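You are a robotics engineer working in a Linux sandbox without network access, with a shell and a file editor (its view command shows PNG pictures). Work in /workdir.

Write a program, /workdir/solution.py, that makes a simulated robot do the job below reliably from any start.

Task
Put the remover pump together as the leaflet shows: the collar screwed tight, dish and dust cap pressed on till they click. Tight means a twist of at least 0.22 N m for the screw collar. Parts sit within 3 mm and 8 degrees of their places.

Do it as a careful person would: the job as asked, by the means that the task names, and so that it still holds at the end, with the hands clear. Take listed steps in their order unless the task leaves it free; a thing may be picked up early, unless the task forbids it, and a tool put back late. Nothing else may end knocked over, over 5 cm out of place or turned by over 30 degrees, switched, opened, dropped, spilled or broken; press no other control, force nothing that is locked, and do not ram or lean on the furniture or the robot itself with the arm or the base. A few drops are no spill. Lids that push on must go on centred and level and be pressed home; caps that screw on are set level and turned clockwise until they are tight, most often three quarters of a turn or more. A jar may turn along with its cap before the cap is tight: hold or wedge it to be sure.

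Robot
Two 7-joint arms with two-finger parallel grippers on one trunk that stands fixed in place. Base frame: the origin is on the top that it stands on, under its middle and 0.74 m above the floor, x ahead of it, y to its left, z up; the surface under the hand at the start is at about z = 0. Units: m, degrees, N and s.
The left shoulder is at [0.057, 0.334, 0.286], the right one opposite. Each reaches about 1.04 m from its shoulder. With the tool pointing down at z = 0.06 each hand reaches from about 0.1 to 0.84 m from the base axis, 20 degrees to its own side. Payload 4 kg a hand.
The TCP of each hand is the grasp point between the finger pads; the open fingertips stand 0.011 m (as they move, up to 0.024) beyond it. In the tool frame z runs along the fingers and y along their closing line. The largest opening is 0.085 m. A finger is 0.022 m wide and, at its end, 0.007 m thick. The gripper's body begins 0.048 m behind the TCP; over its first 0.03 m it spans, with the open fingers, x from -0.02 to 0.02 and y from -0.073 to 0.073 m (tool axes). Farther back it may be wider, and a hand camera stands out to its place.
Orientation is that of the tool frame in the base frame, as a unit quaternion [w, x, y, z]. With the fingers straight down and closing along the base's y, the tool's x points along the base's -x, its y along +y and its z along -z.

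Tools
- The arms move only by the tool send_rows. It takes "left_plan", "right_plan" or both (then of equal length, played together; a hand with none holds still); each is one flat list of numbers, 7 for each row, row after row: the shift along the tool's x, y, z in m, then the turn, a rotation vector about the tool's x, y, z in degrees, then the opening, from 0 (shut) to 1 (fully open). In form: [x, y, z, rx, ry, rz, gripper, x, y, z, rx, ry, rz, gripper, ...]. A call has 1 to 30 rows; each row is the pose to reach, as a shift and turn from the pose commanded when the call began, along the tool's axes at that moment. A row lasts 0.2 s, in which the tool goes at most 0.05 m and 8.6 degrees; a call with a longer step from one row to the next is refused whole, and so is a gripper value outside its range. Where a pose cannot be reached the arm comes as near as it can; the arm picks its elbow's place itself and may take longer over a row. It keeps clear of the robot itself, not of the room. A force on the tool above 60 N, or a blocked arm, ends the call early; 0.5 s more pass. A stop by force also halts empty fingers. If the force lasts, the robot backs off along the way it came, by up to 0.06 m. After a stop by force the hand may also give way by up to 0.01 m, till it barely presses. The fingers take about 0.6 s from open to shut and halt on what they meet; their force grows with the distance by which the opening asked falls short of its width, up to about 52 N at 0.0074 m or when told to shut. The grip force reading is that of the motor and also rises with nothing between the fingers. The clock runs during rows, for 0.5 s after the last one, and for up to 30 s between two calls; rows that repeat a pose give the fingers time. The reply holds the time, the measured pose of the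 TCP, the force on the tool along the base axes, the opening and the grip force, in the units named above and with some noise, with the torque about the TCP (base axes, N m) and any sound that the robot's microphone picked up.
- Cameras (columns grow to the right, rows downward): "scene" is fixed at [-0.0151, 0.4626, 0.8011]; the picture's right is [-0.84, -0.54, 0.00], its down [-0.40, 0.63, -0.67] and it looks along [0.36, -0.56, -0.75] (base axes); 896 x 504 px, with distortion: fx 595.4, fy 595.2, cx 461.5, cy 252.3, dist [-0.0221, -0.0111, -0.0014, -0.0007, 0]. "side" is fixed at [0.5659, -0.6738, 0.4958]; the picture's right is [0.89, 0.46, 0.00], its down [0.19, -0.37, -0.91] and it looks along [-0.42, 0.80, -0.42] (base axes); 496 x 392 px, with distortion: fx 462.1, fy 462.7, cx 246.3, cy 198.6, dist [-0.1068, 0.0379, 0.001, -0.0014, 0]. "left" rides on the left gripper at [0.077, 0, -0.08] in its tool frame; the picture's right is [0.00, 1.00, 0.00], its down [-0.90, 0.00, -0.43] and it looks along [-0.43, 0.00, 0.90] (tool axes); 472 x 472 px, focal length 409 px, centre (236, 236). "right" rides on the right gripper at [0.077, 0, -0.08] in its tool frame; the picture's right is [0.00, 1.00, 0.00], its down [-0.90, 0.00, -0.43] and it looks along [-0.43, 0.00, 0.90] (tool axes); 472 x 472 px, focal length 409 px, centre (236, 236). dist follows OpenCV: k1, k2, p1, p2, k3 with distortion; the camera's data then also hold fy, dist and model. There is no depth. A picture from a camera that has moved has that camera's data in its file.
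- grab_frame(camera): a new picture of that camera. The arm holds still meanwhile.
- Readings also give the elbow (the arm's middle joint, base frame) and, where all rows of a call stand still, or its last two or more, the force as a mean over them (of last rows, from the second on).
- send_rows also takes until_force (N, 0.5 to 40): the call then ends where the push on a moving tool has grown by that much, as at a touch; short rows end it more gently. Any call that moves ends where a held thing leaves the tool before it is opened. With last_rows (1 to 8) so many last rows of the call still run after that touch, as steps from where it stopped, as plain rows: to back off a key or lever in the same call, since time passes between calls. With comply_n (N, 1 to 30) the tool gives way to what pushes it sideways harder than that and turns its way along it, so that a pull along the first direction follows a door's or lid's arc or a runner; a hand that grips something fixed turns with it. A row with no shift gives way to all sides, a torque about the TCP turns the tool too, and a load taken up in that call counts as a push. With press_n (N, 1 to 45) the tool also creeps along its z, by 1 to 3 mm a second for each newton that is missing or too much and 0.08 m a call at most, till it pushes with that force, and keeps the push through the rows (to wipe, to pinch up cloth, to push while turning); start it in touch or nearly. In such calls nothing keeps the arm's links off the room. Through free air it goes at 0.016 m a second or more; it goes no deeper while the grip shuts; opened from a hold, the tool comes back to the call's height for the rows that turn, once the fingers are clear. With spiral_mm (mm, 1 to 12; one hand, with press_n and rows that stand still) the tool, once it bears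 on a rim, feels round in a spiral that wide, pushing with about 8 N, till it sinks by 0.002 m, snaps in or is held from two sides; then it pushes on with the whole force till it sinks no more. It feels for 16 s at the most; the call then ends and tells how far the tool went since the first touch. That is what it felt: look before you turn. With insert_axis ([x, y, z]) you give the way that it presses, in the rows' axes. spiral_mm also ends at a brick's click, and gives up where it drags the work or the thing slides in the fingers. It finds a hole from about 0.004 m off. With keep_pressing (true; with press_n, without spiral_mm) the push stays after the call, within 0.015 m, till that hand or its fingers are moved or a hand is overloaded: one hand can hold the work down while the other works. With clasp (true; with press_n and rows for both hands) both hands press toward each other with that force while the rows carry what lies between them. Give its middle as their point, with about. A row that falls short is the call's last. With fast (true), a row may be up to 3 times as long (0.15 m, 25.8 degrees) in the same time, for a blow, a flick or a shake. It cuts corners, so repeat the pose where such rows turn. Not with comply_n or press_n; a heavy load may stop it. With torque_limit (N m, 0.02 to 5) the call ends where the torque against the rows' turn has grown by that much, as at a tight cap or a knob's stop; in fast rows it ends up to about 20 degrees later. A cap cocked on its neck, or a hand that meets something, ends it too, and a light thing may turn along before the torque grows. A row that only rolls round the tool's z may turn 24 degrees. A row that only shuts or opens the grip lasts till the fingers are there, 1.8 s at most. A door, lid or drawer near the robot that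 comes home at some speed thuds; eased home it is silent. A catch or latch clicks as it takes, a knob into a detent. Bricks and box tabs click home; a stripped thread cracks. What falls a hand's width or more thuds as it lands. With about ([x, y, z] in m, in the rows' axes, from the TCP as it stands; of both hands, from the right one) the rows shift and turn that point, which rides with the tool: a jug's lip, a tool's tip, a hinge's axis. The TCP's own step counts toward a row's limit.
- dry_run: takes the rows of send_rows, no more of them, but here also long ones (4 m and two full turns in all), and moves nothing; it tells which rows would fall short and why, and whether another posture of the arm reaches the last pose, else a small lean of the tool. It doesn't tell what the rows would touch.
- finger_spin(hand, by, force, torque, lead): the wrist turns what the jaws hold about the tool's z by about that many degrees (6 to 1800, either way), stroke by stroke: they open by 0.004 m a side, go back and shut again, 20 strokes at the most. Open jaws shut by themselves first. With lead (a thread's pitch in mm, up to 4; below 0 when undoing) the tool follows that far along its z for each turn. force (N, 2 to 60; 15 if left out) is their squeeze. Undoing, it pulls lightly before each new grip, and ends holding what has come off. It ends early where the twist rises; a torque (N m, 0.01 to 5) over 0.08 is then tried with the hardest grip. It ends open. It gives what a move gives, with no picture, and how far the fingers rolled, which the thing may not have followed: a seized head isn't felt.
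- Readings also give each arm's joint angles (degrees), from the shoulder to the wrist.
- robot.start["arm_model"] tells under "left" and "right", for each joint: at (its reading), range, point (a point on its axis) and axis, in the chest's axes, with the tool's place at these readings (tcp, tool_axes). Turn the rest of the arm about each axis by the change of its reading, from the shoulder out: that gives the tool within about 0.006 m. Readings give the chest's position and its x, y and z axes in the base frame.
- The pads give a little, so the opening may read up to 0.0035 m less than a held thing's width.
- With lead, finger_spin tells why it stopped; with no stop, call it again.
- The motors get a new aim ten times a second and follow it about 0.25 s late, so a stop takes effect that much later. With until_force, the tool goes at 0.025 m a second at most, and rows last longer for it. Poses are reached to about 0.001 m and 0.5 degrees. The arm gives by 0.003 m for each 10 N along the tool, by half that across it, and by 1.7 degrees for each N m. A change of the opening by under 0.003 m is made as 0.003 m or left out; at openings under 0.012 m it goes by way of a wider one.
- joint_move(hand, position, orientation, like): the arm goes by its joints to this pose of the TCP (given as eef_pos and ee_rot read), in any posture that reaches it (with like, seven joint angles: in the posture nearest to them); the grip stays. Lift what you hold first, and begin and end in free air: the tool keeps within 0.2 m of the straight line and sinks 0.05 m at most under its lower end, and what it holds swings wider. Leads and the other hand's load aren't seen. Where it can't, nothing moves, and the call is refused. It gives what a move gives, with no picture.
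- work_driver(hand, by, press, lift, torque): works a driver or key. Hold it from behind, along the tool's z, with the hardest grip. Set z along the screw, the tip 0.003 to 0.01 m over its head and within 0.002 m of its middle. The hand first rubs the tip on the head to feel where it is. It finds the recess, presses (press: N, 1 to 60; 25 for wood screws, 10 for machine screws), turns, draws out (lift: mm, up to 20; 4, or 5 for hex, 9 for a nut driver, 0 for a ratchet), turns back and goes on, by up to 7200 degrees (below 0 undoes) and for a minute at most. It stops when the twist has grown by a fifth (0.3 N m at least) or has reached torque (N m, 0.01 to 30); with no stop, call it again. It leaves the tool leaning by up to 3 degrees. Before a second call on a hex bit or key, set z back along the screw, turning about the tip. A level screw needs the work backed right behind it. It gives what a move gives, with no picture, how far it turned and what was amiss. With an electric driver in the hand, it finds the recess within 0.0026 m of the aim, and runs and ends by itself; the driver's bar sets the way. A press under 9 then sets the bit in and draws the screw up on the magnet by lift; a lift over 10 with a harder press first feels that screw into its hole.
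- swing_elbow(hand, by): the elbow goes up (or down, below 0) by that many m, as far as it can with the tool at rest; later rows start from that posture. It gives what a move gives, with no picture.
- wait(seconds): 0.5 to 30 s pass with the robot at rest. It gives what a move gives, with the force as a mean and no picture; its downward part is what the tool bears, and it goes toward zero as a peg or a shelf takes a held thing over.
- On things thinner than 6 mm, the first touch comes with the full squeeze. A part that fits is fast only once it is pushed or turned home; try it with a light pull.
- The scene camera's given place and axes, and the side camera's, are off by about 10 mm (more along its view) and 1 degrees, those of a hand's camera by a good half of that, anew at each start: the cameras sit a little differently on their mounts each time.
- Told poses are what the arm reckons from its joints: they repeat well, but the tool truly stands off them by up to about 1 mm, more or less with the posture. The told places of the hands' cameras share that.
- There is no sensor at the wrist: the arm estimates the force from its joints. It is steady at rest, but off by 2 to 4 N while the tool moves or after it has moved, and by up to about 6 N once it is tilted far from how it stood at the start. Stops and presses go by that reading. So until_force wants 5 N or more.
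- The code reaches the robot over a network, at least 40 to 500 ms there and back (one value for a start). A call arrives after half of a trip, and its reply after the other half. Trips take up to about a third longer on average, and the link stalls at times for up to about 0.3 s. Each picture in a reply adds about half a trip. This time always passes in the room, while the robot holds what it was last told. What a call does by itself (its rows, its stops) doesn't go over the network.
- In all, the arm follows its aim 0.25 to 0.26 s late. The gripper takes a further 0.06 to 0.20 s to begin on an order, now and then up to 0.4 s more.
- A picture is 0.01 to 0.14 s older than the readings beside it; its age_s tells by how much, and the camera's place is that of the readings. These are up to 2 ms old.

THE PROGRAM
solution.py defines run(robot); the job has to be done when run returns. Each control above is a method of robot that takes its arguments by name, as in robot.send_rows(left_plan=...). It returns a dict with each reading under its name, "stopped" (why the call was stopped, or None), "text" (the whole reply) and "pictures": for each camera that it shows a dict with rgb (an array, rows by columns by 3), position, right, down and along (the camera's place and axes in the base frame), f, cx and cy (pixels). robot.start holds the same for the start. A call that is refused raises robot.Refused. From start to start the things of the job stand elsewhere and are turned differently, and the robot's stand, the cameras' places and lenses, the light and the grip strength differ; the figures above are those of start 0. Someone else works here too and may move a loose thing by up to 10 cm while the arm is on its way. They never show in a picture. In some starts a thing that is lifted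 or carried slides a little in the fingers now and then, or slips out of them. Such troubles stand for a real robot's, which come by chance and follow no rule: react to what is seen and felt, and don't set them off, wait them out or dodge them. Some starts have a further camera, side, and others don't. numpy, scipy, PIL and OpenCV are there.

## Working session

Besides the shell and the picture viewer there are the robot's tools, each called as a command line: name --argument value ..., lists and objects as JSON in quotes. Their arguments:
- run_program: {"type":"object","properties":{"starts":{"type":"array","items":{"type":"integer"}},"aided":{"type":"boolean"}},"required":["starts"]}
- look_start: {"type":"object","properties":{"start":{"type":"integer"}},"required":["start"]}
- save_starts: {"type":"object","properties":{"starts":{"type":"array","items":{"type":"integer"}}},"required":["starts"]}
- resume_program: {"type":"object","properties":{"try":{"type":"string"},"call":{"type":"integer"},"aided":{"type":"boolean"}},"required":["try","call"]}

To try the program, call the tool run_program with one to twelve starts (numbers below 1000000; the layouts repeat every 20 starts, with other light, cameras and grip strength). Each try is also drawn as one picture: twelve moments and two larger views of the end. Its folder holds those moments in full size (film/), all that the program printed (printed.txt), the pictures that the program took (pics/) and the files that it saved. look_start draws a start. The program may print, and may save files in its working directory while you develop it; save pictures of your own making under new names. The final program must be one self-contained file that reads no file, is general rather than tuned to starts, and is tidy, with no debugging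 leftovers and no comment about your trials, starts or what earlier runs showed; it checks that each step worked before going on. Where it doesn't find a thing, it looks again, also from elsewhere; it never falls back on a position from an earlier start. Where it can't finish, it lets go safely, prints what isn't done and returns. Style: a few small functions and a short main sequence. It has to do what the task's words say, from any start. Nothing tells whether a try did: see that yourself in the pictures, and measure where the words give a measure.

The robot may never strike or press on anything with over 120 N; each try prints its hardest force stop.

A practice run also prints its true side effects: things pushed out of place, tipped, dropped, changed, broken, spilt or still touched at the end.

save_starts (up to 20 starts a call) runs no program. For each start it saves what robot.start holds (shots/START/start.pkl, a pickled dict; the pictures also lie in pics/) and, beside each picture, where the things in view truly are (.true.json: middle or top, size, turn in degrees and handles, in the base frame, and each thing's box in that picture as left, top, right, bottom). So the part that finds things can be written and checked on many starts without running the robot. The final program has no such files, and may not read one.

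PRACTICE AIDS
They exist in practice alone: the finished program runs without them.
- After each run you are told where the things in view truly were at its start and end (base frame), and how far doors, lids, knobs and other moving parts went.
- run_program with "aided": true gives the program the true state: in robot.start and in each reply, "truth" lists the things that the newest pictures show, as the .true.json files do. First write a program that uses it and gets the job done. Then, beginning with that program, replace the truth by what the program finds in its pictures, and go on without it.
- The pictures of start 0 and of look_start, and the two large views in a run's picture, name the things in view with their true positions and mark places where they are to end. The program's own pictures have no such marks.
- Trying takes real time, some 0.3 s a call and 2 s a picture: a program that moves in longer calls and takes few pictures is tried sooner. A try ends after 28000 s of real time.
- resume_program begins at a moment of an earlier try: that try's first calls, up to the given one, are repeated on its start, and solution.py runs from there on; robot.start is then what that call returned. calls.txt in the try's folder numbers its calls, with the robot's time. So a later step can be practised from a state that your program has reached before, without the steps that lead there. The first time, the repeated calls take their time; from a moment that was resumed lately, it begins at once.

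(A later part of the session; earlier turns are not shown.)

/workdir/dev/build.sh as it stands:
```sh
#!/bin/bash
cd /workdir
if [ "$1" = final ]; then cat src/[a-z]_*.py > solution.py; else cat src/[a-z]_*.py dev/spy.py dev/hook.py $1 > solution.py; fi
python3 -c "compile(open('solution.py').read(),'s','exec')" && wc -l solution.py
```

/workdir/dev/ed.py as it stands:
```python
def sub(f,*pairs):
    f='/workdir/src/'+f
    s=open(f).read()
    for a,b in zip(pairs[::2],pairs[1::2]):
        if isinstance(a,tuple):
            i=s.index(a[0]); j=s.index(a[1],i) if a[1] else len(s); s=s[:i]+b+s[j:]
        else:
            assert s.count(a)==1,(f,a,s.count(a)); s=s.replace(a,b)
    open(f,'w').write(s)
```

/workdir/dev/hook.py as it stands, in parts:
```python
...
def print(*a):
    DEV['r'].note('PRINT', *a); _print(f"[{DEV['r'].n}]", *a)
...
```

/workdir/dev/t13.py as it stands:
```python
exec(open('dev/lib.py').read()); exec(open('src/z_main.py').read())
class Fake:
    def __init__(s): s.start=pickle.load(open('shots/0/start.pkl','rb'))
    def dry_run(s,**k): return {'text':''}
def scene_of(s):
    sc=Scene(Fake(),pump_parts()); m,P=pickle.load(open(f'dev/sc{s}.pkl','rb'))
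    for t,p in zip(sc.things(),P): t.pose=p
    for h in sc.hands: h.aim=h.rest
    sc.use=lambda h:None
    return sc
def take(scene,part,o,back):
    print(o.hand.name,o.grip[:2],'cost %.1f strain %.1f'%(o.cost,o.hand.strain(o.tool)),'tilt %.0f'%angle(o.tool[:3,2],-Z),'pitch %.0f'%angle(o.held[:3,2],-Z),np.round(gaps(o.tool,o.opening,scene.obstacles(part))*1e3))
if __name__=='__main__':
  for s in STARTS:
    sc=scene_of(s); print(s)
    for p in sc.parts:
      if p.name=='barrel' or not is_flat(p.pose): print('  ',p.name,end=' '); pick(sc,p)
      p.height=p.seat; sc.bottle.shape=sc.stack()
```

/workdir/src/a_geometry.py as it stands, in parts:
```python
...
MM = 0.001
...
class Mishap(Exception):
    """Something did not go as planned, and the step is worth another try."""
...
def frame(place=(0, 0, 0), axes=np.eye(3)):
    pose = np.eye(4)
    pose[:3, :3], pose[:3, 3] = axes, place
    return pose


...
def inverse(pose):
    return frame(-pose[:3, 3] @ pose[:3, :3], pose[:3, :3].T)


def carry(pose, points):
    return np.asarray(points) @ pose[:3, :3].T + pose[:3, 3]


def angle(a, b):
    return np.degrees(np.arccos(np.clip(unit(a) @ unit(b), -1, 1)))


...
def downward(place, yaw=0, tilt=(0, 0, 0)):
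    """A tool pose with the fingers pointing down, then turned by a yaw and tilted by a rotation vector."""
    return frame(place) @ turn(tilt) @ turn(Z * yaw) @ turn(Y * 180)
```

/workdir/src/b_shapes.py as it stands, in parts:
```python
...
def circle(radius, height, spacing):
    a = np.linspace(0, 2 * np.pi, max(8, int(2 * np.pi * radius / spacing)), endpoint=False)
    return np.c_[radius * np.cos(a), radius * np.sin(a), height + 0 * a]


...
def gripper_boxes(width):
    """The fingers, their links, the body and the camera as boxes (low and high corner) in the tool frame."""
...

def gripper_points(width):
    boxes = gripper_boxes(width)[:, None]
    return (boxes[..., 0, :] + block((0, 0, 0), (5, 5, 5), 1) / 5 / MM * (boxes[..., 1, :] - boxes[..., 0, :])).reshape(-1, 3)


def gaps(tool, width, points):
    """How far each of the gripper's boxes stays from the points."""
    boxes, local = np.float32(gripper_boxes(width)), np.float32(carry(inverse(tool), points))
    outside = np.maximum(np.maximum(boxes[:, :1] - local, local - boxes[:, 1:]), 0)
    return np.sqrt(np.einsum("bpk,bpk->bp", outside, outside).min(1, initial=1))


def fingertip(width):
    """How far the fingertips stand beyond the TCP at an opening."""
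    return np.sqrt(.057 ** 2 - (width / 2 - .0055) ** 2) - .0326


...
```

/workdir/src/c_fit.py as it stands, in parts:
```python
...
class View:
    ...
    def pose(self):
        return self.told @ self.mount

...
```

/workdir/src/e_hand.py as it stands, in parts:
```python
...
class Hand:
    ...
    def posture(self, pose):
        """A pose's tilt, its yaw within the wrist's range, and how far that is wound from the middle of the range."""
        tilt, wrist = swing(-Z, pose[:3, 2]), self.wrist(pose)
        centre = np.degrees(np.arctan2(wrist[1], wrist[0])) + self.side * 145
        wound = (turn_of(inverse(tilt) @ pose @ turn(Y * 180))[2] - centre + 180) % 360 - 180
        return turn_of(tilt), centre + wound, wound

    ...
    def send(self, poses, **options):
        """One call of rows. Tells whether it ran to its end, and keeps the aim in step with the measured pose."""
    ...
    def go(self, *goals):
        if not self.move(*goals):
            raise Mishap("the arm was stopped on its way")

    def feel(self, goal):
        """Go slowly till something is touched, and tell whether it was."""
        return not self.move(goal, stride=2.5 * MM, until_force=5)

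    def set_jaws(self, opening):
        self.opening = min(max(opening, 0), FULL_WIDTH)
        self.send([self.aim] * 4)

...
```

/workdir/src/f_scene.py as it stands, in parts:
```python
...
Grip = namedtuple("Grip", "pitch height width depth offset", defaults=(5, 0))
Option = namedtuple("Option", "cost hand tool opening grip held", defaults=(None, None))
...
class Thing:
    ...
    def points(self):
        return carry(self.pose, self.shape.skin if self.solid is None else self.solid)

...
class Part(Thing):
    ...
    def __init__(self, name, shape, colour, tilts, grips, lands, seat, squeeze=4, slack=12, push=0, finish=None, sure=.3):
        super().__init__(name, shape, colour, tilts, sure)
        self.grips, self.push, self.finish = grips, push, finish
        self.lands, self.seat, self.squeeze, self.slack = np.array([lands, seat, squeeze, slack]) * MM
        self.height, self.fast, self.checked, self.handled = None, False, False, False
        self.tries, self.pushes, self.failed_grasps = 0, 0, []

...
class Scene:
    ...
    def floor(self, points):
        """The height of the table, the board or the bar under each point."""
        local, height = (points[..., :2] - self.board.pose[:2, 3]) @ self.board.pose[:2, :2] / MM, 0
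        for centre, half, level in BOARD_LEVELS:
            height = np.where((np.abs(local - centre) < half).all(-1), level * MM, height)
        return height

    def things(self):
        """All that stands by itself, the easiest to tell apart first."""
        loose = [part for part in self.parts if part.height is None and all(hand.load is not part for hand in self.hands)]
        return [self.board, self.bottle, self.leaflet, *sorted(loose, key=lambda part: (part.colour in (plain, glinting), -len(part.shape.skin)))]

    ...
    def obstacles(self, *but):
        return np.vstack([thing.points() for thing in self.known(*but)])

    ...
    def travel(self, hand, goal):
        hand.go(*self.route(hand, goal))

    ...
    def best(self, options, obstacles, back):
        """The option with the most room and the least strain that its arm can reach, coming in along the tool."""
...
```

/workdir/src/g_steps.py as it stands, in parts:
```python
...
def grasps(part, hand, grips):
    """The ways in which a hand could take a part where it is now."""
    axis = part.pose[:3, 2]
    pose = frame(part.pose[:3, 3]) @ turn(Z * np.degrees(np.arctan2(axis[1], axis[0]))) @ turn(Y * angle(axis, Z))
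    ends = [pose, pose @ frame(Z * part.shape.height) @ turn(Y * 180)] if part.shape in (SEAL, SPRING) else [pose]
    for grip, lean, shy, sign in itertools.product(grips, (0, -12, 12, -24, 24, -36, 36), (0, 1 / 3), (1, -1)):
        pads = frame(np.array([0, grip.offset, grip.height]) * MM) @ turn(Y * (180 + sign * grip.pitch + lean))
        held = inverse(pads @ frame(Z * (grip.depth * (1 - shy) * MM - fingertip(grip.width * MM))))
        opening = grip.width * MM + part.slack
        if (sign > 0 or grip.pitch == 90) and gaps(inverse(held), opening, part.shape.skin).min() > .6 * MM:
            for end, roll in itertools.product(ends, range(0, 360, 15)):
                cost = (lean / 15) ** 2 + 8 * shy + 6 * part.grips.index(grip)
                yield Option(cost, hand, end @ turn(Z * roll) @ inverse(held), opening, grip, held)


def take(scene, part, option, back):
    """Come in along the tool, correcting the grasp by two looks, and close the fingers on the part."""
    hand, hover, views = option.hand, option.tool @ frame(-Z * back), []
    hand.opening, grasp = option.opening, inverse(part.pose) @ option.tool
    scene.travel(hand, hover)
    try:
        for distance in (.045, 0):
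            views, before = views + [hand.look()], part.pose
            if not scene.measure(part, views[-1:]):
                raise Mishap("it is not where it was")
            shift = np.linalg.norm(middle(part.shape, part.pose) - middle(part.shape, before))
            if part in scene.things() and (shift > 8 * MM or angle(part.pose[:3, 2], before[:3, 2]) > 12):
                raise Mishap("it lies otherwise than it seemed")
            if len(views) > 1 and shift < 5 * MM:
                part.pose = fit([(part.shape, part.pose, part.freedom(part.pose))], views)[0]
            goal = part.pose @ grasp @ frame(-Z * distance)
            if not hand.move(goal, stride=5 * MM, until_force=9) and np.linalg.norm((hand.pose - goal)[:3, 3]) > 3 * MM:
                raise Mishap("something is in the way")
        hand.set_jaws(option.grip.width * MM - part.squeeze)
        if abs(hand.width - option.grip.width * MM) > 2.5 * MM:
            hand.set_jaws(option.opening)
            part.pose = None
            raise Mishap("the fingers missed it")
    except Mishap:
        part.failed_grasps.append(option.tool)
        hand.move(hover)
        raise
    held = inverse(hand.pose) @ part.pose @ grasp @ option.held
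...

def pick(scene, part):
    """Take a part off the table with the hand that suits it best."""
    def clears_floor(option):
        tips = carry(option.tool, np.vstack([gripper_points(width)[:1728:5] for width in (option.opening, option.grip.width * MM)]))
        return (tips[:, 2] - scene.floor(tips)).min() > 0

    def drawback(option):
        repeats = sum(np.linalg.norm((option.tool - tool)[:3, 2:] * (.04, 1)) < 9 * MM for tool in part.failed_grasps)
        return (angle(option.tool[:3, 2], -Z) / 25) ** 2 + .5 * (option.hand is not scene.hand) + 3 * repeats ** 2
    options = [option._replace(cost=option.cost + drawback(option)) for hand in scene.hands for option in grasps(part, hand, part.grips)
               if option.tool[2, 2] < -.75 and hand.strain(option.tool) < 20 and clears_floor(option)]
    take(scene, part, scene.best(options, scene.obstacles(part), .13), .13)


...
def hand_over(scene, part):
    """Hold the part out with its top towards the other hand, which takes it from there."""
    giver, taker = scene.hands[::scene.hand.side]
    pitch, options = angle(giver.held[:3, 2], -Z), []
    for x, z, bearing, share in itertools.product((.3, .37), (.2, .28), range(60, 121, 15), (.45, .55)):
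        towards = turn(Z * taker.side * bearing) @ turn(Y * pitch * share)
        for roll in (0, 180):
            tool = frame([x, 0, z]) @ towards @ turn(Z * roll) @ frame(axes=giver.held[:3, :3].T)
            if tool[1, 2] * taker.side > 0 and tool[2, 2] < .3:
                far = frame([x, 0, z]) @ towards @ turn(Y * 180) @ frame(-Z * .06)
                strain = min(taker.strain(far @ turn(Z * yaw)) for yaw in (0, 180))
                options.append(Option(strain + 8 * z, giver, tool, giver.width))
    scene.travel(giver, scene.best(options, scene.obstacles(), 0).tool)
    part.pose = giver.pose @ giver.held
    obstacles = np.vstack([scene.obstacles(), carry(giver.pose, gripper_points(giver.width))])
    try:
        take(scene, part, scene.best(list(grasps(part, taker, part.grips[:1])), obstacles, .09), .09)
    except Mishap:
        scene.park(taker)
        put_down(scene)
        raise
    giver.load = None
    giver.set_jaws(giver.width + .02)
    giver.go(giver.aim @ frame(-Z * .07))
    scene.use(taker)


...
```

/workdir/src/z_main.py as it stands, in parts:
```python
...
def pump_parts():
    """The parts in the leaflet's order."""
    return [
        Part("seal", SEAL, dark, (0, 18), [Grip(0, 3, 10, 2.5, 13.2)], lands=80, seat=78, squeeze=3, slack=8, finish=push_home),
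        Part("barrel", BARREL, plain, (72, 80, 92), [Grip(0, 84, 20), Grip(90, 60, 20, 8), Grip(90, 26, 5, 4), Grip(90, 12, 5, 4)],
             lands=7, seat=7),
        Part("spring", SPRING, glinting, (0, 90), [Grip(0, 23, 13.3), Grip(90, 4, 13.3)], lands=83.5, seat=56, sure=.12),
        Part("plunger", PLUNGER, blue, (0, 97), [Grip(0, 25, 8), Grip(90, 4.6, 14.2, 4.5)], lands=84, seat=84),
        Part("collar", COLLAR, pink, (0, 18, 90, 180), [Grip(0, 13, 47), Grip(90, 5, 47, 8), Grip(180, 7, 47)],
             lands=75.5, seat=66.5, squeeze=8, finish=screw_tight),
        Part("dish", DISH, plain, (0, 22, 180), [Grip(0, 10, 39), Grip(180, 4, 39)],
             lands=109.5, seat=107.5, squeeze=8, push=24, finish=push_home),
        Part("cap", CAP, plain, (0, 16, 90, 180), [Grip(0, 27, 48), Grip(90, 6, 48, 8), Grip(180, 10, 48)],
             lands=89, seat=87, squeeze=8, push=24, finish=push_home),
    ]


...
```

```bash
cd /workdir && cat > dev/t14.py <<'EOF'
__name__='x'; exec(open('dev/t13.py').read())
sc=scene_of(33); b=sc.parts[1]
print(b.pose[:3,3], [np.round(carry(b.pose,Z*h*MM)*1e3,1).tolist()+[float(sc.floor(carry(b.pose,Z*h*MM)))] for h in (0,6,12,18,26)])
for g in [Grip(90,h,5,d) for h in (26,22,18,14,8,4) for d in (4,2.7)]:
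    b.grips=[g]; print(g.depth,end=' ')
    try: pick(sc,b)
    except Mishap: print(g,'none')
EOF
python3 dev/t14.py; dev/t 027_start73 86 94
```

```text
[0.32 0.05 0.01] [[323.9, 50.0, 8.2, 0.0], [319.1, 46.7, 9.7, 0.0], [314.3, 43.4, 11.2, 0.0], [309.6, 40.0, 12.7, 0.01], [303.2, 35.6, 14.7, 0.01]]
4 right (90, 26) cost 1.1 strain 0.0 tilt 2 pitch 78 [ 6. 24. 32. 25.  7.  2.  0.  0.  9. 26. 38.]
2.7 right (90, 26) cost 3.5 strain 0.0 tilt 14 pitch 90 [ 7. 25. 34. 27.  7.  6.  0.  0. 13. 37. 19.]
4 right (90, 22) cost 3.8 strain 0.0 tilt 2 pitch 78 [ 6. 24. 33. 26.  7.  6.  0.  0. 10. 29. 36.]
2.7 right (90, 22) cost 1.1 strain 0.0 tilt 2 pitch 78 [ 6. 24. 33. 26.  7.  6.  0.  0. 10. 29. 36.]
4 Grip(pitch=90, height=18, width=5, depth=4, offset=0) none
2.7 right (90, 18) cost 3.8 strain 0.0 tilt 2 pitch 78 [ 6. 24. 35. 27.  5.  8.  0.  0. 10. 32. 34.]
4 Grip(pitch=90, height=14, width=5, depth=4, offset=0) none
2.7 Grip(pitch=90, height=14, width=5, depth=2.7, offset=0) none
4 Grip(pitch=90, height=8, width=5, depth=4, offset=0) none
2.7 left (90, 8) cost 3.9 strain 0.4 tilt 21 pitch 90 [ 5. 23. 18. 16.  4. 22. 31. 28. 13.  7. 24.]
4 Grip(pitch=90, height=4, width=5, depth=4, offset=0) none
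2.7 left (90, 4) cost 3.9 strain 0.4 tilt 21 pitch 90 [ 5. 23. 21. 19.  6. 23. 28. 25. 10.  4. 25.]
87 r p=[258.8 -60.6 265.9] F=[0.8 0.2 0.2] w=85.3/0.1  
## measure board [214.1 -35.7 -0.0] tilt 0.0 moved [-0.1 0.2 -0.0] agr 0.81  
## measure bottle [253.7 -38.6 10.4] tilt 0.0 moved [-0.6 0.1 -0.0] agr 0.84  err=[-0.3 0.4 -0.1] tt=0 
## measure leaflet [369.4 -40.2 -0.0] tilt 0.0 moved [2.4 0.5 -0.0] agr 0.64  
## measure collar [292.8 -131.1 9.2] tilt 23.9 moved [-0.2 -0.1 0.2] agr 0.67  err=[-0.0 0.3 0.3] tt=23 
## measure collar [300.8 -132.1 0.0] tilt 0.0 moved [1.9 -0.3 0.0] agr 0.42  err=[1.8 -0.1 -7.6] tt=23 
## measure plunger [209.3 222.0 -0.1] tilt 0.0 moved [0.0 -0.2 0.0] agr 0.60  err=[-0.7 1.0 -0.1] tt=0 
## measure cap [207.0 -164.3 10.0] tilt 0.0 moved [-0.1 0.1 0.0] agr 0.72  err=[-0.0 -0.3 -0.0] tt=0 
## measure dish [224.2 -300.1 0.0] tilt 0.0 moved [-0.1 -0.1 0.0] agr 0.62  err=[-0.8 -0.1 -0.5] tt=0 
## measure spring [201.4 -25.7 10.0] tilt 0.0 moved [-0.8 0.0 0.0] agr 0.43  err=[-0.6 0.3 0.0] tt=0 
## search barrel 5.9s [324.9 46.8 7.4] tilt 75 agr 0.54  err=[-0.3 0.6 -0.1] tt=75
89 r p=[299.1 -621.2 338.5] F=[0.7 0.0 -0.7] w=85.3/0.1  
## best pick 72 left cost 26.2 strain 0.5 span 0.53 [4.0 31.0 0.0 21.0 -88.0] gaps [4 23 29 28 4 22 32 24 9 0 36] 90 0.1s
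91 l p=[388.3 60.8 168.7] F=[1.0 -0.6 -0.9] w=16.7/0.1  
92 l p=[392.1 30.9 141.6] F=[0.6 0.7 0.5] w=16.7/0.1  
## measure barrel [325.0 47.2 7.6] tilt 74.5 moved [0.1 0.5 0.2] agr 0.60  err=[-0.2 0.9 0.3] tt=75 
94 l p=[348.7 38.5 68.8] F=[0.5 0.8 -0.9] w=16.7/0.0 {uf: 9} 
```

```bash
cd /workdir && cat > /tmp/e.py <<'EOF'
exec(open('/workdir/dev/ed.py').read())
sub('f_scene.py',
'''    def things(self):''','''    def dip(self, tool, *widths):
        """How far the fingers would reach into the floor, at any of the openings."""
        corners = carry(tool, np.vstack([gripper_points(width, 1) for width in widths]))
        return max((self.floor(corners) - corners[:, 2]).max(), 0)

    def things(self):''')
sub('b_shapes.py',
('def gripper_points(width):','def gaps('),
'''def gripper_points(width, steps):
    low, high = gripper_boxes(width).transpose(1, 0, 2)
    shares = np.indices([steps + 1] * 3).reshape(3, 1, -1).T / steps
    return (low + shares * (high - low)).reshape(-1, 3)


''')
sub('f_scene.py','gripper_points(width, 1)','gripper_points(width, 3)','corners = carry','points = carry','self.floor(corners) - corners[:, 2]','self.floor(points) - points[:, 2]')
sub('g_steps.py',
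'for grip, lean, shy, sign in itertools.product(grips, (0, -12, 12, -24, 24, -36, 36), (0, 1 / 3), (1, -1))','for grip, lean, sign in itertools.product(grips, range(-36, 37, 12), (1, -1))',
'(grip.depth * (1 - shy) * MM - fingertip','(grip.depth * MM - fingertip',
'** 2 + 8 * shy + 6','** 2 + 6',
'gripper_points(giver.width)','gripper_points(giver.width, 5)',
'''            goal = part.pose @ grasp @ frame(-Z * distance)
''','''            goal = part.pose @ grasp
            goal = frame(Z * scene.dip(goal, option.opening, width)) @ goal @ frame(-Z * distance)
''',
'hand.opening, grasp = option.opening, inverse(part.pose) @ option.tool','hand.opening, width, grasp = option.opening, option.grip.width * MM, inverse(part.pose) @ option.tool',
'hand.set_jaws(option.grip.width * MM - part.squeeze)','hand.set_jaws(width - part.squeeze)',
'abs(hand.width - option.grip.width * MM)','abs(hand.width - width)',
('    def clears_floor(option):','    take(scene, part, scene.best(options, scene.obstacles(part)'),
'''    options = []
    for option in (option for hand in scene.hands for option in grasps(part, hand, part.grips) if option.tool[2, 2] < -.75):
        dip = scene.dip(option.tool, option.opening, option.grip.width * MM) / (option.grip.depth * MM)
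        repeats = sum(np.linalg.norm((option.tool - tool)[:3, 2:] * (.04, 1)) < 9 * MM for tool in part.failed_grasps)
        drawbacks = 20 * dip ** 2 + 2 * repeats ** 3 + (angle(option.tool[:3, 2], -Z) / 25) ** 2 + (option.hand is not scene.hand) / 2
        if dip < .6:
            options.append(option._replace(cost=option.cost + drawbacks))
''')
sub('z_main.py','Grip(90, 12, 5, 4)','Grip(90, 6, 5, 5)')
EOF
python3 /tmp/e.py && dev/build.sh && time python3 dev/t13.py
```

```text
1302 solution.py
21
   barrel right (90, 60) cost 7.3 strain 0.4 tilt 8 pitch 78 [25. 27. 22. 22. 13. 25. 19. 16. 16. 20. 37.]
   collar left (0, 13) cost 0.8 strain 0.1 tilt 14 pitch 0 [17. 22. 21. 26. 33. 30. 20. 19. 20. 30. 23.]
23
   barrel left (90, 60) cost 6.7 strain 0.2 tilt 11 pitch 90 [27. 43. 31. 28. 13. 31. 40. 38. 36. 54. 94.]
26
   barrel right (90, 60) cost 6.7 strain 0.5 tilt 11 pitch 90 [20. 15. 13. 21.  9. 15. 27. 24. 29. 26. 32.]
   spring right (90, 4) cost 10.1 strain 0.5 tilt 16 pitch 102 [ 9. 22. 37. 38.  8. 21. 36. 35. 45. 26.  6.]
27
   barrel right (90, 60) cost 7.6 strain 0.4 tilt 17 pitch 78 [22. 28. 29. 28. 25. 25. 28. 35. 25. 27. 49.]
28
   barrel left (90, 26) cost 12.8 strain 1.5 tilt 13 pitch 90 [12. 16. 30. 36.  7. 26. 40. 46. 50. 68. 47.]
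   plunger right (90, 4.6) cost 7.2 strain 0.5 tilt 5 pitch 102 [ 5. 16. 31. 39.  5. 16. 31. 39. 64. 77. 97.]
29
   barrel left (90, 60) cost 7.5 strain 0.2 tilt 15 pitch 78 [ 4. 23. 30. 24.  7. 25. 41. 49. 35. 47. 41.]
   dish right (0, 10) cost 2.0 strain 0.7 tilt 23 pitch 12 [37. 48. 55. 48. 16. 32. 45. 44. 64. 82. 63.]
30
   barrel right (90, 60) cost 6.5 strain 0.1 tilt 3 pitch 90 [ 8. 25. 41. 35.  6. 24. 40. 46. 38. 35. 16.]
   dish right (0, 10) cost 1.9 strain 1.1 tilt 22 pitch 12 [25. 40. 52. 52. 21. 39. 52. 53. 78. 86. 36.]
33
   barrel right (90, 26) cost 17.5 strain 0.0 tilt 14 pitch 90 [ 4. 23. 34. 27.  7.  5.  0.  0. 11. 35. 18.]
   collar right (0, 13) cost 1.3 strain 0.4 tilt 11 pitch 12 [13. 31. 34. 32. 14. 33. 37. 37. 38. 20. 19.]
36
   barrel right (90, 60) cost 6.9 strain 0.1 tilt 15 pitch 90 [ 8. 26. 42. 46. 24. 34. 35. 34. 56. 64. 43.]
   collar left (0, 13) cost 1.1 strain 0.1 tilt 19 pitch 0 [21. 38. 51. 49. 27. 31. 20. 18. 17. 26. 20.]
37
   barrel right (90, 60) cost 7.1 strain 0.1 tilt 1 pitch 78 [23. 25. 20. 22.  8. 20. 28. 28.  8. 17. 32.]
   spring right (90, 4) cost 6.7 strain 0.5 tilt 4 pitch 90 [12. 19. 33. 39.  8. 17. 31. 34. 35. 27. 18.]
   plunger right (90, 4.6) cost 7.2 strain 0.2 tilt 4 pitch 102 [ 16.  23.  34.  40.  13.  20.  33.  40.  69.  78. 101.]
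real	0m6.385s
user	0m6.549s
sys	0m0.032s
```

```bash
cd /workdir && cat > /tmp/e.py <<'EOF'
exec(open('/workdir/dev/ed.py').read())
sub('b_shapes.py',
('def gaps(','def fingertip'),
'''def gaps(tool, width, points):
    """How far each of the gripper's boxes stays from the points; below zero where they reach into it."""
    boxes, local = np.float32(gripper_boxes(width))[..., None], np.float32(carry(inverse(tool), points).T, order="C")
    beyond = np.maximum(boxes[:, 0] - local, local - boxes[:, 1])
    return (np.linalg.norm(np.maximum(beyond, 0), axis=1) + np.minimum(beyond.max(1), 0)).min(1, initial=1)


''')
sub('z_main.py','Grip(90, 6, 5, 5)','Grip(90, 2, 5, 5)')
EOF
python3 /tmp/e.py && sed -i 's/np.float32(carry(inverse(tool), points).T, order="C")/np.float32(carry(inverse(tool), points).T).copy()/' src/b_shapes.py && dev/build.sh && time python3 dev/t13.py | grep -A1 "^33"; sed -i 's/(26,22,18,14,8,4) for d in (4,2.7)/(8,6,4,2,0) for d in (5,4)/' dev/t14.py; python3 dev/t14.py
```

```text
1302 solution.py
33
   barrel right (90, 26) cost 17.5 strain 0.0 tilt 14 pitch 90 [ 4. 23. 34. 27.  7.  5. -2. -3. 11. 35. 18.]
[0.32 0.05 0.01] [[323.9, 50.0, 8.2, 0.0], [319.1, 46.7, 9.7, 0.0], [314.3, 43.4, 11.2, 0.0], [309.6, 40.0, 12.7, 0.01], [303.2, 35.6, 14.7, 0.01]]
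5 Grip(pitch=90, height=8, width=5, depth=5, offset=0) none
4 Grip(pitch=90, height=8, width=5, depth=4, offset=0) none
5 Grip(pitch=90, height=6, width=5, depth=5, offset=0) none
4 Grip(pitch=90, height=6, width=5, depth=4, offset=0) none
5 Grip(pitch=90, height=4, width=5, depth=5, offset=0) none
4 Grip(pitch=90, height=4, width=5, depth=4, offset=0) none
5 Grip(pitch=90, height=2, width=5, depth=5, offset=0) none
4 left (90, 2) cost 6.2 strain 0.4 tilt 21 pitch 90 [ 3. 21. 22. 20.  5. 21. 27. 24.  9.  2. 23.]
5 Grip(pitch=90, height=0, width=5, depth=5, offset=0) none
4 Grip(pitch=90, height=0, width=5, depth=4, offset=0) none
real	0m5.247s
user	0m5.411s
sys	0m0.041s
```

```bash
cd /workdir && cat > /tmp/e.py <<'EOF'
exec(open('/workdir/dev/ed.py').read())
sub('g_steps.py',
'def pick(scene, part):','''def drag_clear(scene, part):
    """Draw the part into the open under the shut fingertips."""
    points, obstacles = part.points(), scene.obstacles(part)
    spot, tree = points.mean(0), cKDTree(obstacles)
    way = max(circle(.045, 0, .01), key=lambda way: sum(np.log(tree.query(points + way * k)[0]).sum() for k in (.3, .6, 1)))
    top = points[np.hypot(*(points - spot)[:, :2].T) < .012, 2].max(initial=spot[2])
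    options = [Option(0, hand, downward([*spot[:2], top + fingertip(0)], yaw), 0) for hand in scene.hands for yaw in range(0, 360, 15)]
    _, hand, tool, hand.opening, _, _ = scene.best(options, np.vstack([obstacles, obstacles - way]), .1)
    scene.travel(hand, frame(Z * .02) @ tool)
    hand.feel(frame(-Z * .01) @ tool)
    hand.send([frame(way * max(share, 0)) @ hand.aim for share in np.linspace(-.3, 1, 24)], press_n=7)
    hand.go(frame(Z * .1) @ hand.aim)
    part.pose = None


def pick(scene, part):''',
'''    take(scene, part, scene.best(options, scene.obstacles(part), .13), .13)
''','''    obstacles = scene.obstacles(part)
    option = scene.best(options, obstacles, .13) if options else None
    if option is None or gaps(option.tool, option.opening, obstacles).min() < -3 * MM * part.drags:
        part.drags += 1
        drag_clear(scene, part)
        raise Mishap("it lay too hemmed in, and was drawn clear")
    take(scene, part, option, .13)
''')
sub('f_scene.py','self.tries, self.pushes, self.failed_grasps = 0, 0, []','self.tries, self.pushes, self.drags, self.failed_grasps = 0, 0, 0, []')
sub('z_main.py',''', Grip(90, 26, 5, 4), Grip(90, 2, 5, 5)],
             lands=7''',''', Grip(90, 26, 5, 4)], lands=7''')
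EOF
python3 /tmp/e.py && dev/build.sh && cat > dev/t14.py <<'EOF'
__name__='x'; exec(open('dev/t13.py').read())
sc=scene_of(33); b=sc.parts[1]
def tr(h,t):
    f=sys._getframe(1).f_locals; print(h.name,f['way'],f['spot'],f['top'],h.posture(t),np.round(gaps(f['tool'],0,f['obstacles'])*1e3),np.round(gaps(f['tool'],0,f['obstacles']-f['way'])*1e3)); b.pose=frame(f['way'])@b.pose; raise Mishap()
sc.travel=tr
np.set_printoptions(precision=3)
for k in range(3):
  try: pick(sc,b); break
  except Mishap: pass
EOF
python3 dev/t14.py
```

```text
1322 solution.py
left [0.045 0.    0.   ] [0.276 0.017 0.023] 0.04466775570607899 (array([0., 0., 0.]), np.float64(90.0), np.float64(0.4371048408268621)) [10. 11.  9. 13. 10. 11. 10. 13. 35. 50. 42.] [37. 29. 15. 18. 41. 51. 50. 45. 35. 51. 51.]
left (90, 60) cost 7.5 strain 0.4 tilt 15 pitch 78 [15. 21. 13. 10. 13. 29. 28. 27. 21. 20. 12.]
```

run_program --starts '[93,113,86,97,101,102,109,110]' --aided true

```text
start 93: the program ran to its end; ended at 622 s after 320 calls; force stops 0; side effects: none; picture: runs/031_start93/film.png
truly, at the start (base frame, m): neck seal middle [0.183, 0.057, 0.02], turned -96.0 degrees; pump barrel middle [0.289, 0.026, 0.019], turned -59.0 degrees; coil spring middle [0.202, -0.026, 0.024], turned 18.0 degrees; pump plunger middle [0.21, 0.221, 0.016], turned -134.0 degrees; screw collar middle [0.299, -0.132, 0.024], turned 151.0 degrees; pump dish middle [0.225, -0.3, 0.008], turned -2.0 degrees; dust cap middle [0.207, -0.164, 0.03], turned -162.0 degrees; remover pump leaflet middle [0.462, -0.06, 0.133], turned -101.0 degrees; ribbon reel middle [0.475, -0.385, 0.015], turned -6.0 degrees; pump bottle middle [0.254, -0.04, 0.051], turned -96.0 degrees; ribbon reel middle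 [0.423, -0.51, 0.015], turned -6.0 degrees; wrapping paper pack middle [0.546, 0.362, 0.016], turned -93.0 degrees; small work board middle [0.214, -0.036, 0.037], turned -96.0 degrees
truly, at the end (base frame, m): neck seal middle [0.257, -0.035, 0.09], turned -105.0 degrees; pump barrel middle [0.257, -0.036, 0.06], turned -75.0 degrees; coil spring middle [0.257, -0.036, 0.08], turned -10.0 degrees; pump plunger middle [0.258, -0.036, 0.11], turned -138.0 degrees; screw collar middle [0.257, -0.036, 0.092], turned 134.0 degrees; dust cap middle [0.257, -0.036, 0.117], turned -162.0 degrees; purple shorts middle [0.254, 0.511, 0.038], its own corners (two of the hem, then the upper outer ends) [[0.239, 0.467, 0.005], [0.37, 0.463, 0.005], [0.378, 0.567, 0.01], [0.234, 0.607, 0.006]], the middle of its top edge [0.331, 0.524, 0.005], 18% lying open; washing tub middle [0.275, 0.515, 0.043], turned -6.0 degrees; ribbon reel middle [0.423, -0.51, 0.015], turned -6.0 degrees; hand towel middle [0.109, -0.925, 0.15], its own corners [[-0.038, -1.128, 0.142], [-0.03, -1.128, 0.148], [-0.025, -1.131, 0.154], [-0.031, -1.112, 0.16]], 26% lying open
[71] Trouble with the barrel: the fingers missed it
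[320] The pump is assembled.

start 113: the program ran to its end; ended at 572 s after 285 calls; force stops 0; side effects: none; picture: runs/031_start113/film.png
truly, at the start (base frame, m): neck seal middle [0.183, 0.057, 0.02], turned -96.0 degrees; pump barrel middle [0.289, 0.026, 0.019], turned -59.0 degrees; coil spring middle [0.202, -0.026, 0.024], turned 18.0 degrees; pump plunger middle [0.21, 0.221, 0.016], turned -134.0 degrees; screw collar middle [0.299, -0.132, 0.024], turned 151.0 degrees; pump dish middle [0.225, -0.3, 0.008], turned -2.0 degrees; dust cap middle [0.207, -0.164, 0.03], turned -162.0 degrees; ribbon reel middle [0.475, -0.385, 0.015], turned -6.0 degrees; remover pump leaflet middle [0.462, -0.06, 0.133], turned -101.0 degrees; ribbon reel middle [0.423, -0.51, 0.015], turned -6.0 degrees; pump bottle middle [0.254, -0.04, 0.051], turned -96.0 degrees; wrapping paper pack middle [0.546, 0.362, 0.016], turned -93.0 degrees; small work board middle [0.214, -0.036, 0.037], turned -96.0 degrees
truly, at the end (base frame, m): neck seal middle [0.259, -0.036, 0.09], turned -108.0 degrees; pump barrel middle [0.26, -0.036, 0.06], turned -10.0 degrees; coil spring middle [0.261, -0.036, 0.08], turned 17.0 degrees; pump plunger middle [0.26, -0.036, 0.11], turned -134.0 degrees; screw collar middle [0.259, -0.036, 0.092], turned 138.0 degrees; pump dish middle [0.26, -0.036, 0.125], turned 5.0 degrees; dust cap middle [0.259, -0.036, 0.117], turned -162.0 degrees; purple shorts middle [0.254, 0.511, 0.038], its own corners (two of the hem, then the upper outer ends) [[0.239, 0.467, 0.005], [0.37, 0.463, 0.005], [0.378, 0.567, 0.01], [0.234, 0.607, 0.006]], the middle of its top edge [0.331, 0.524, 0.005], 18% lying open; washing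 tub middle [0.275, 0.515, 0.043], turned -6.0 degrees; ribbon reel middle [0.423, -0.51, 0.015], turned -6.0 degrees; hand towel middle [0.109, -0.925, 0.15], its own corners [[-0.038, -1.128, 0.142], [-0.03, -1.128, 0.148], [-0.025, -1.131, 0.154], [-0.031, -1.112, 0.16]], 26% lying open; ribbon reel middle [0.475, -0.385, 0.015], turned -6.0 degrees
[285] The pump is assembled.

start 86: the program ran to its end; ended at 534 s after 309 calls; force stops 0; side effects: none; picture: runs/031_start86/film.png
truly, at the start (base frame, m): neck seal middle [0.214, 0.128, 0.02], turned -97.0 degrees; pump barrel middle [0.379, 0.064, 0.011], turned -111.0 degrees; coil spring middle [0.347, 0.029, 0.006], turned -97.0 degrees; pump plunger middle [0.24, 0.246, 0.026], turned 104.0 degrees; screw collar middle [0.375, 0.139, 0.015], turned -138.0 degrees; pump dish middle [0.19, -0.05, 0.018], turned -97.0 degrees; dust cap middle [0.215, -0.173, 0.03], turned -118.0 degrees; remover pump leaflet middle [0.51, 0.002, 0.133], turned -97.0 degrees; pump bottle middle [0.282, 0.029, 0.051], turned -97.0 degrees; small work board middle [0.243, 0.034, 0.037], turned -97.0 degrees; wrapping paper pack middle [0.582, 0.426, 0.016], turned -94.0 degrees; ribbon reel middle [0.497, -0.319, 0.015], turned -7.0 degrees; purple shorts middle [0.293, 0.581, 0.038], its own corners (two of the hem, then the upper outer ends) [[0.277, 0.537, 0.005], [0.408, 0.53, 0.005], [0.419, 0.634, 0.01], [0.275, 0.677, 0.006]], the middle of its top edge [0.371, 0.592, 0.005], 18% lying open; washing tub middle [0.315, 0.585, 0.043], turned -7.0 degrees
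truly, at the end (base frame, m): neck seal middle [0.283, 0.035, 0.09], turned -97.0 degrees; pump barrel middle [0.283, 0.035, 0.06], turned -162.0 degrees; coil spring middle [0.282, 0.036, 0.08], turned -116.0 degrees; pump plunger middle [0.283, 0.035, 0.11], turned 115.0 degrees; screw collar middle [0.283, 0.035, 0.092], turned -150.0 degrees; pump dish middle [0.283, 0.035, 0.125], turned -99.0 degrees; dust cap middle [0.283, 0.035, 0.117], turned -119.0 degrees; purple shorts middle [0.293, 0.581, 0.038], its own corners (two of the hem, then the upper outer ends) [[0.277, 0.537, 0.005], [0.408, 0.53, 0.005], [0.419, 0.634, 0.01], [0.275, 0.677, 0.006]], the middle of its top edge [0.371, 0.592, 0.005], 18% lying open; washing tub middle [0.315, 0.585, 0.043], turned -7.0 degrees; hand towel middle [0.12, -0.852, 0.15], its own corners [[-0.032, -1.052, 0.142], [-0.023, -1.052, 0.148], [-0.019, -1.055, 0.154], [-0.024, -1.036, 0.16]], 26% lying open; ribbon reel middle [0.441, -0.443, 0.015], turned -7.0 degrees
[309] The pump is assembled.

start 97: the program ran to its end; ended at 655 s after 315 calls; force stops 0; side effects: none; picture: runs/031_start97/film.png
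truly, at the start (base frame, m): neck seal middle [0.188, 0.067, 0.02], turned -95.0 degrees; pump barrel middle [0.341, 0.001, 0.011], turned 148.0 degrees; coil spring middle [0.335, 0.094, 0.007], turned -99.0 degrees; pump plunger middle [0.275, 0.237, 0.006], turned 37.0 degrees; screw collar middle [0.288, -0.115, 0.025], turned -30.0 degrees; pump dish middle [0.165, -0.296, 0.008], turned 81.0 degrees; dust cap middle [0.262, -0.199, 0.03], turned 37.0 degrees; remover pump leaflet middle [0.49, -0.048, 0.133], turned -95.0 degrees; pump bottle middle [0.261, -0.03, 0.051], turned -95.0 degrees; wrapping paper pack middle [0.544, 0.379, 0.016], turned -92.0 degrees; ribbon reel middle [0.489, -0.369, 0.015], turned -5.0 degrees; small work board middle [0.221, -0.026, 0.037], turned -95.0 degrees
truly, at the end (base frame, m): neck seal middle [0.263, -0.032, 0.09], turned -102.0 degrees; pump barrel middle [0.262, -0.033, 0.06], turned 105.0 degrees; coil spring middle [0.262, -0.033, 0.08], turned -155.0 degrees; pump plunger middle [0.263, -0.033, 0.11], turned -88.0 degrees; screw collar middle [0.263, -0.033, 0.092], turned -45.0 degrees; pump dish middle [0.263, -0.033, 0.125], turned 76.0 degrees; dust cap middle [0.263, -0.033, 0.117], turned 33.0 degrees; purple shorts middle [0.249, 0.522, 0.038], its own corners (two of the hem, then the upper outer ends) [[0.235, 0.477, 0.005], [0.366, 0.476, 0.005], [0.372, 0.58, 0.01], [0.227, 0.617, 0.006]], the middle of its top edge [0.326, 0.536, 0.005], 18% lying open; washing tub middle [0.27, 0.527, 0.043], turned -5.0 degrees; ribbon reel middle [0.439, -0.495, 0.015], turned -5.0 degrees; hand towel middle [0.134, -0.917, 0.15], its own corners [[-0.009, -1.123, 0.142], [0.0, -1.122, 0.148], [0.004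, -1.126, 0.154], [-0.002, -1.107, 0.16]], 26% lying open
[315] The pump is assembled.

start 101: the program ran to its end; ended at 490 s after 279 calls; force stops 0; side effects: none; picture: runs/031_start101/film.png
truly, at the start (base frame, m): neck seal middle [0.243, 0.163, 0.02], turned -84.0 degrees; pump barrel middle [0.405, 0.122, 0.015], turned 47.0 degrees; coil spring middle [0.297, 0.127, 0.024], turned -141.0 degrees; pump plunger middle [0.27, 0.345, 0.016], turned 125.0 degrees; screw collar middle [0.412, -0.034, 0.02], turned -146.0 degrees; pump dish middle [0.259, -0.016, 0.018], turned -84.0 degrees; dust cap middle [0.328, -0.04, 0.03], turned -23.0 degrees; remover pump leaflet middle [0.56, 0.106, 0.133], turned -84.0 degrees; pump bottle middle [0.332, 0.082, 0.051], turned -84.0 degrees; ribbon reel middle [0.619, -0.21, 0.015], turned 6.0 degrees; small work board middle [0.292, 0.078, 0.037], turned -84.0 degrees; ribbon reel middle [0.592, -0.343, 0.015], turned 6.0 degrees
truly, at the end (base frame, m): neck seal middle [0.336, 0.095, 0.09], turned -90.0 degrees; pump barrel middle [0.336, 0.094, 0.06], turned -172.0 degrees; coil spring middle [0.336, 0.095, 0.08], turned 33.0 degrees; pump plunger middle [0.336, 0.094, 0.11], turned 124.0 degrees; screw collar middle [0.336, 0.094, 0.092], turned -161.0 degrees; pump dish middle [0.336, 0.094, 0.125], turned -73.0 degrees; dust cap middle [0.336, 0.094, 0.117], turned -19.0 degrees; hand towel middle [0.37, -0.814, 0.15], its own corners [[0.267, -1.042, 0.142], [0.275, -1.04, 0.148], [0.28, -1.043, 0.154], [0.271, -1.025, 0.16]], 26% lying open; purple shorts middle [0.219, 0.622, 0.038], its own corners (two of the hem, then the upper outer ends) [[0.213, 0.576, 0.005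], [0.342, 0.598, 0.005], [0.33, 0.702, 0.01], [0.18, 0.712, 0.006]], the middle of its top edge [0.292, 0.65, 0.005], 18% lying open; washing tub middle [0.239, 0.63, 0.043], turned 6.0 degrees; wrapping paper pack middle [0.536, 0.536, 0.016], turned -81.0 degrees
[279] The pump is assembled.

start 102: the program ran to its end; ended at 481 s after 265 calls; force stops 0; side effects: none; picture: runs/031_start102/film.png
truly, at the start (base frame, m): neck seal middle [0.277, 0.102, 0.02], turned -90.0 degrees; pump barrel middle [0.439, 0.015, 0.011], turned -146.0 degrees; coil spring middle [0.304, 0.158, 0.024], turned -167.0 degrees; pump plunger middle [0.299, 0.236, 0.026], turned -6.0 degrees; screw collar middle [0.433, 0.137, 0.015], turned -6.0 degrees; pump dish middle [0.276, -0.078, 0.018], turned -90.0 degrees; dust cap middle [0.333, -0.159, 0.03], turned 48.0 degrees; remover pump leaflet middle [0.579, 0.006, 0.133], turned -91.0 degrees; pump bottle middle [0.358, 0.012, 0.051], turned -90.0 degrees; small work board middle [0.318, 0.012, 0.037], turned -90.0 degrees; ribbon reel middle [0.615, -0.306, 0.015], turned 0.0 degrees; ribbon reel middle [0.576, -0.436, 0.015], turned 0.0 degrees
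truly, at the end (base frame, m): neck seal middle [0.363, 0.025, 0.09], turned -108.0 degrees; pump barrel middle [0.363, 0.025, 0.06], turned 29.0 degrees; coil spring middle [0.364, 0.025, 0.08], turned 179.0 degrees; pump plunger middle [0.363, 0.025, 0.11], turned -23.0 degrees; screw collar middle [0.363, 0.025, 0.092], turned -35.0 degrees; pump dish middle [0.363, 0.025, 0.125], turned -89.0 degrees; dust cap middle [0.363, 0.025, 0.117], turned 48.0 degrees; washing tub middle [0.319, 0.567, 0.043], turned 0.0 degrees; hand towel middle [0.309, -0.883, 0.15], its own corners [[0.184, -1.1, 0.142], [0.193, -1.099, 0.148], [0.197, -1.102, 0.154], [0.19, -1.084, 0.16]], 26% lying open
[265] The pump is assembled.

start 109: the program ran to its end; ended at 495 s after 271 calls; force stops 0; side effects: none; picture: runs/031_start109/film.png
truly, at the start (base frame, m): neck seal middle [0.233, 0.039, 0.02], turned -89.0 degrees; pump barrel middle [0.343, 0.126, 0.021], turned 3.0 degrees; coil spring middle [0.401, -0.022, 0.014], turned -75.0 degrees; pump plunger middle [0.262, 0.211, 0.016], turned 55.0 degrees; screw collar middle [0.395, -0.164, 0.015], turned -141.0 degrees; pump dish middle [0.272, -0.296, 0.012], turned -110.0 degrees; dust cap middle [0.252, -0.18, 0.03], turned 146.0 degrees; pump bottle middle [0.314, -0.05, 0.051], turned -89.0 degrees; remover pump leaflet middle [0.544, -0.048, 0.133], turned -89.0 degrees; ribbon reel middle [0.573, -0.367, 0.015], turned 1.0 degrees; small work board middle [0.274, -0.05, 0.037], turned -89.0 degrees; ribbon reel middle [0.534, -0.498, 0.015], turned 1.0 degrees
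truly, at the end (base frame, m): neck seal middle [0.314, -0.045, 0.09], turned -104.0 degrees; pump barrel middle [0.315, -0.046, 0.06], turned 164.0 degrees; coil spring middle [0.316, -0.045, 0.08], turned -107.0 degrees; pump plunger middle [0.315, -0.046, 0.11], turned 19.0 degrees; screw collar middle [0.315, -0.045, 0.092], turned -164.0 degrees; dust cap middle [0.315, -0.045, 0.117], turned 146.0 degrees; purple shorts middle [0.253, 0.498, 0.038], its own corners (two of the hem, then the upper outer ends) [[0.243, 0.453, 0.005], [0.374, 0.463, 0.005], [0.371, 0.567, 0.01], [0.222, 0.591, 0.006]], the middle of its top edge [0.329, 0.519, 0.005], 18% lying open; washing tub middle [0.274, 0.505, 0.043], turned 1.0 degrees; hand towel middle [0.268, -0.945, 0.15], its own corners [[0.144, -1.163, 0.142], [0.153, -1.162, 0.148], [0.157, -1.165, 0.154], [0.15, -1.146, 0.16]], 26% lying open; ribbon reel middle [0.534, -0.498, 0.015], turned 1.0 degrees
[271] The pump is assembled.

start 110: the program ran to its end; ended at 514 s after 266 calls; force stops 0; side effects: none; picture: runs/031_start110/film.png
truly, at the start (base frame, m): neck seal middle [0.211, 0.048, 0.02], turned -91.0 degrees; pump barrel middle [0.34, 0.114, 0.019], turned 94.0 degrees; coil spring middle [0.382, -0.179, 0.014], turned 11.0 degrees; pump plunger middle [0.213, 0.128, 0.026], turned -91.0 degrees; screw collar middle [0.289, -0.139, 0.025], turned -91.0 degrees; pump dish middle [0.329, -0.277, 0.015], turned -64.0 degrees; dust cap middle [0.379, -0.121, 0.02], turned -80.0 degrees; remover pump leaflet middle [0.52, -0.047, 0.133], turned -91.0 degrees; ribbon reel middle [0.54, -0.367, 0.015], turned -1.0 degrees; ribbon reel middle [0.498, -0.497, 0.015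], turned -1.0 degrees; pump bottle middle [0.29, -0.044, 0.051], turned -91.0 degrees; small work board middle [0.25, -0.043, 0.037], turned -91.0 degrees
truly, at the end (base frame, m): neck seal middle [0.299, -0.044, 0.09], turned -105.0 degrees; pump barrel middle [0.299, -0.044, 0.06], turned 177.0 degrees; pump plunger middle [0.299, -0.044, 0.11], turned -108.0 degrees; screw collar middle [0.299, -0.044, 0.092], turned -118.0 degrees; pump dish middle [0.299, -0.044, 0.125], turned -69.0 degrees; dust cap middle [0.299, -0.044, 0.117], turned -80.0 degrees; washing tub middle [0.263, 0.512, 0.043], turned -1.0 degrees; hand towel middle [0.222, -0.937, 0.15], its own corners [[0.092, -1.152, 0.142], [0.101, -1.151, 0.148], [0.105, -1.154, 0.154], [0.098, -1.136, 0.16]], 26% lying open; ribbon reel middle [0.498, -0.497, 0.015], turned -1.0 degrees
[266] The pump is assembled.
```

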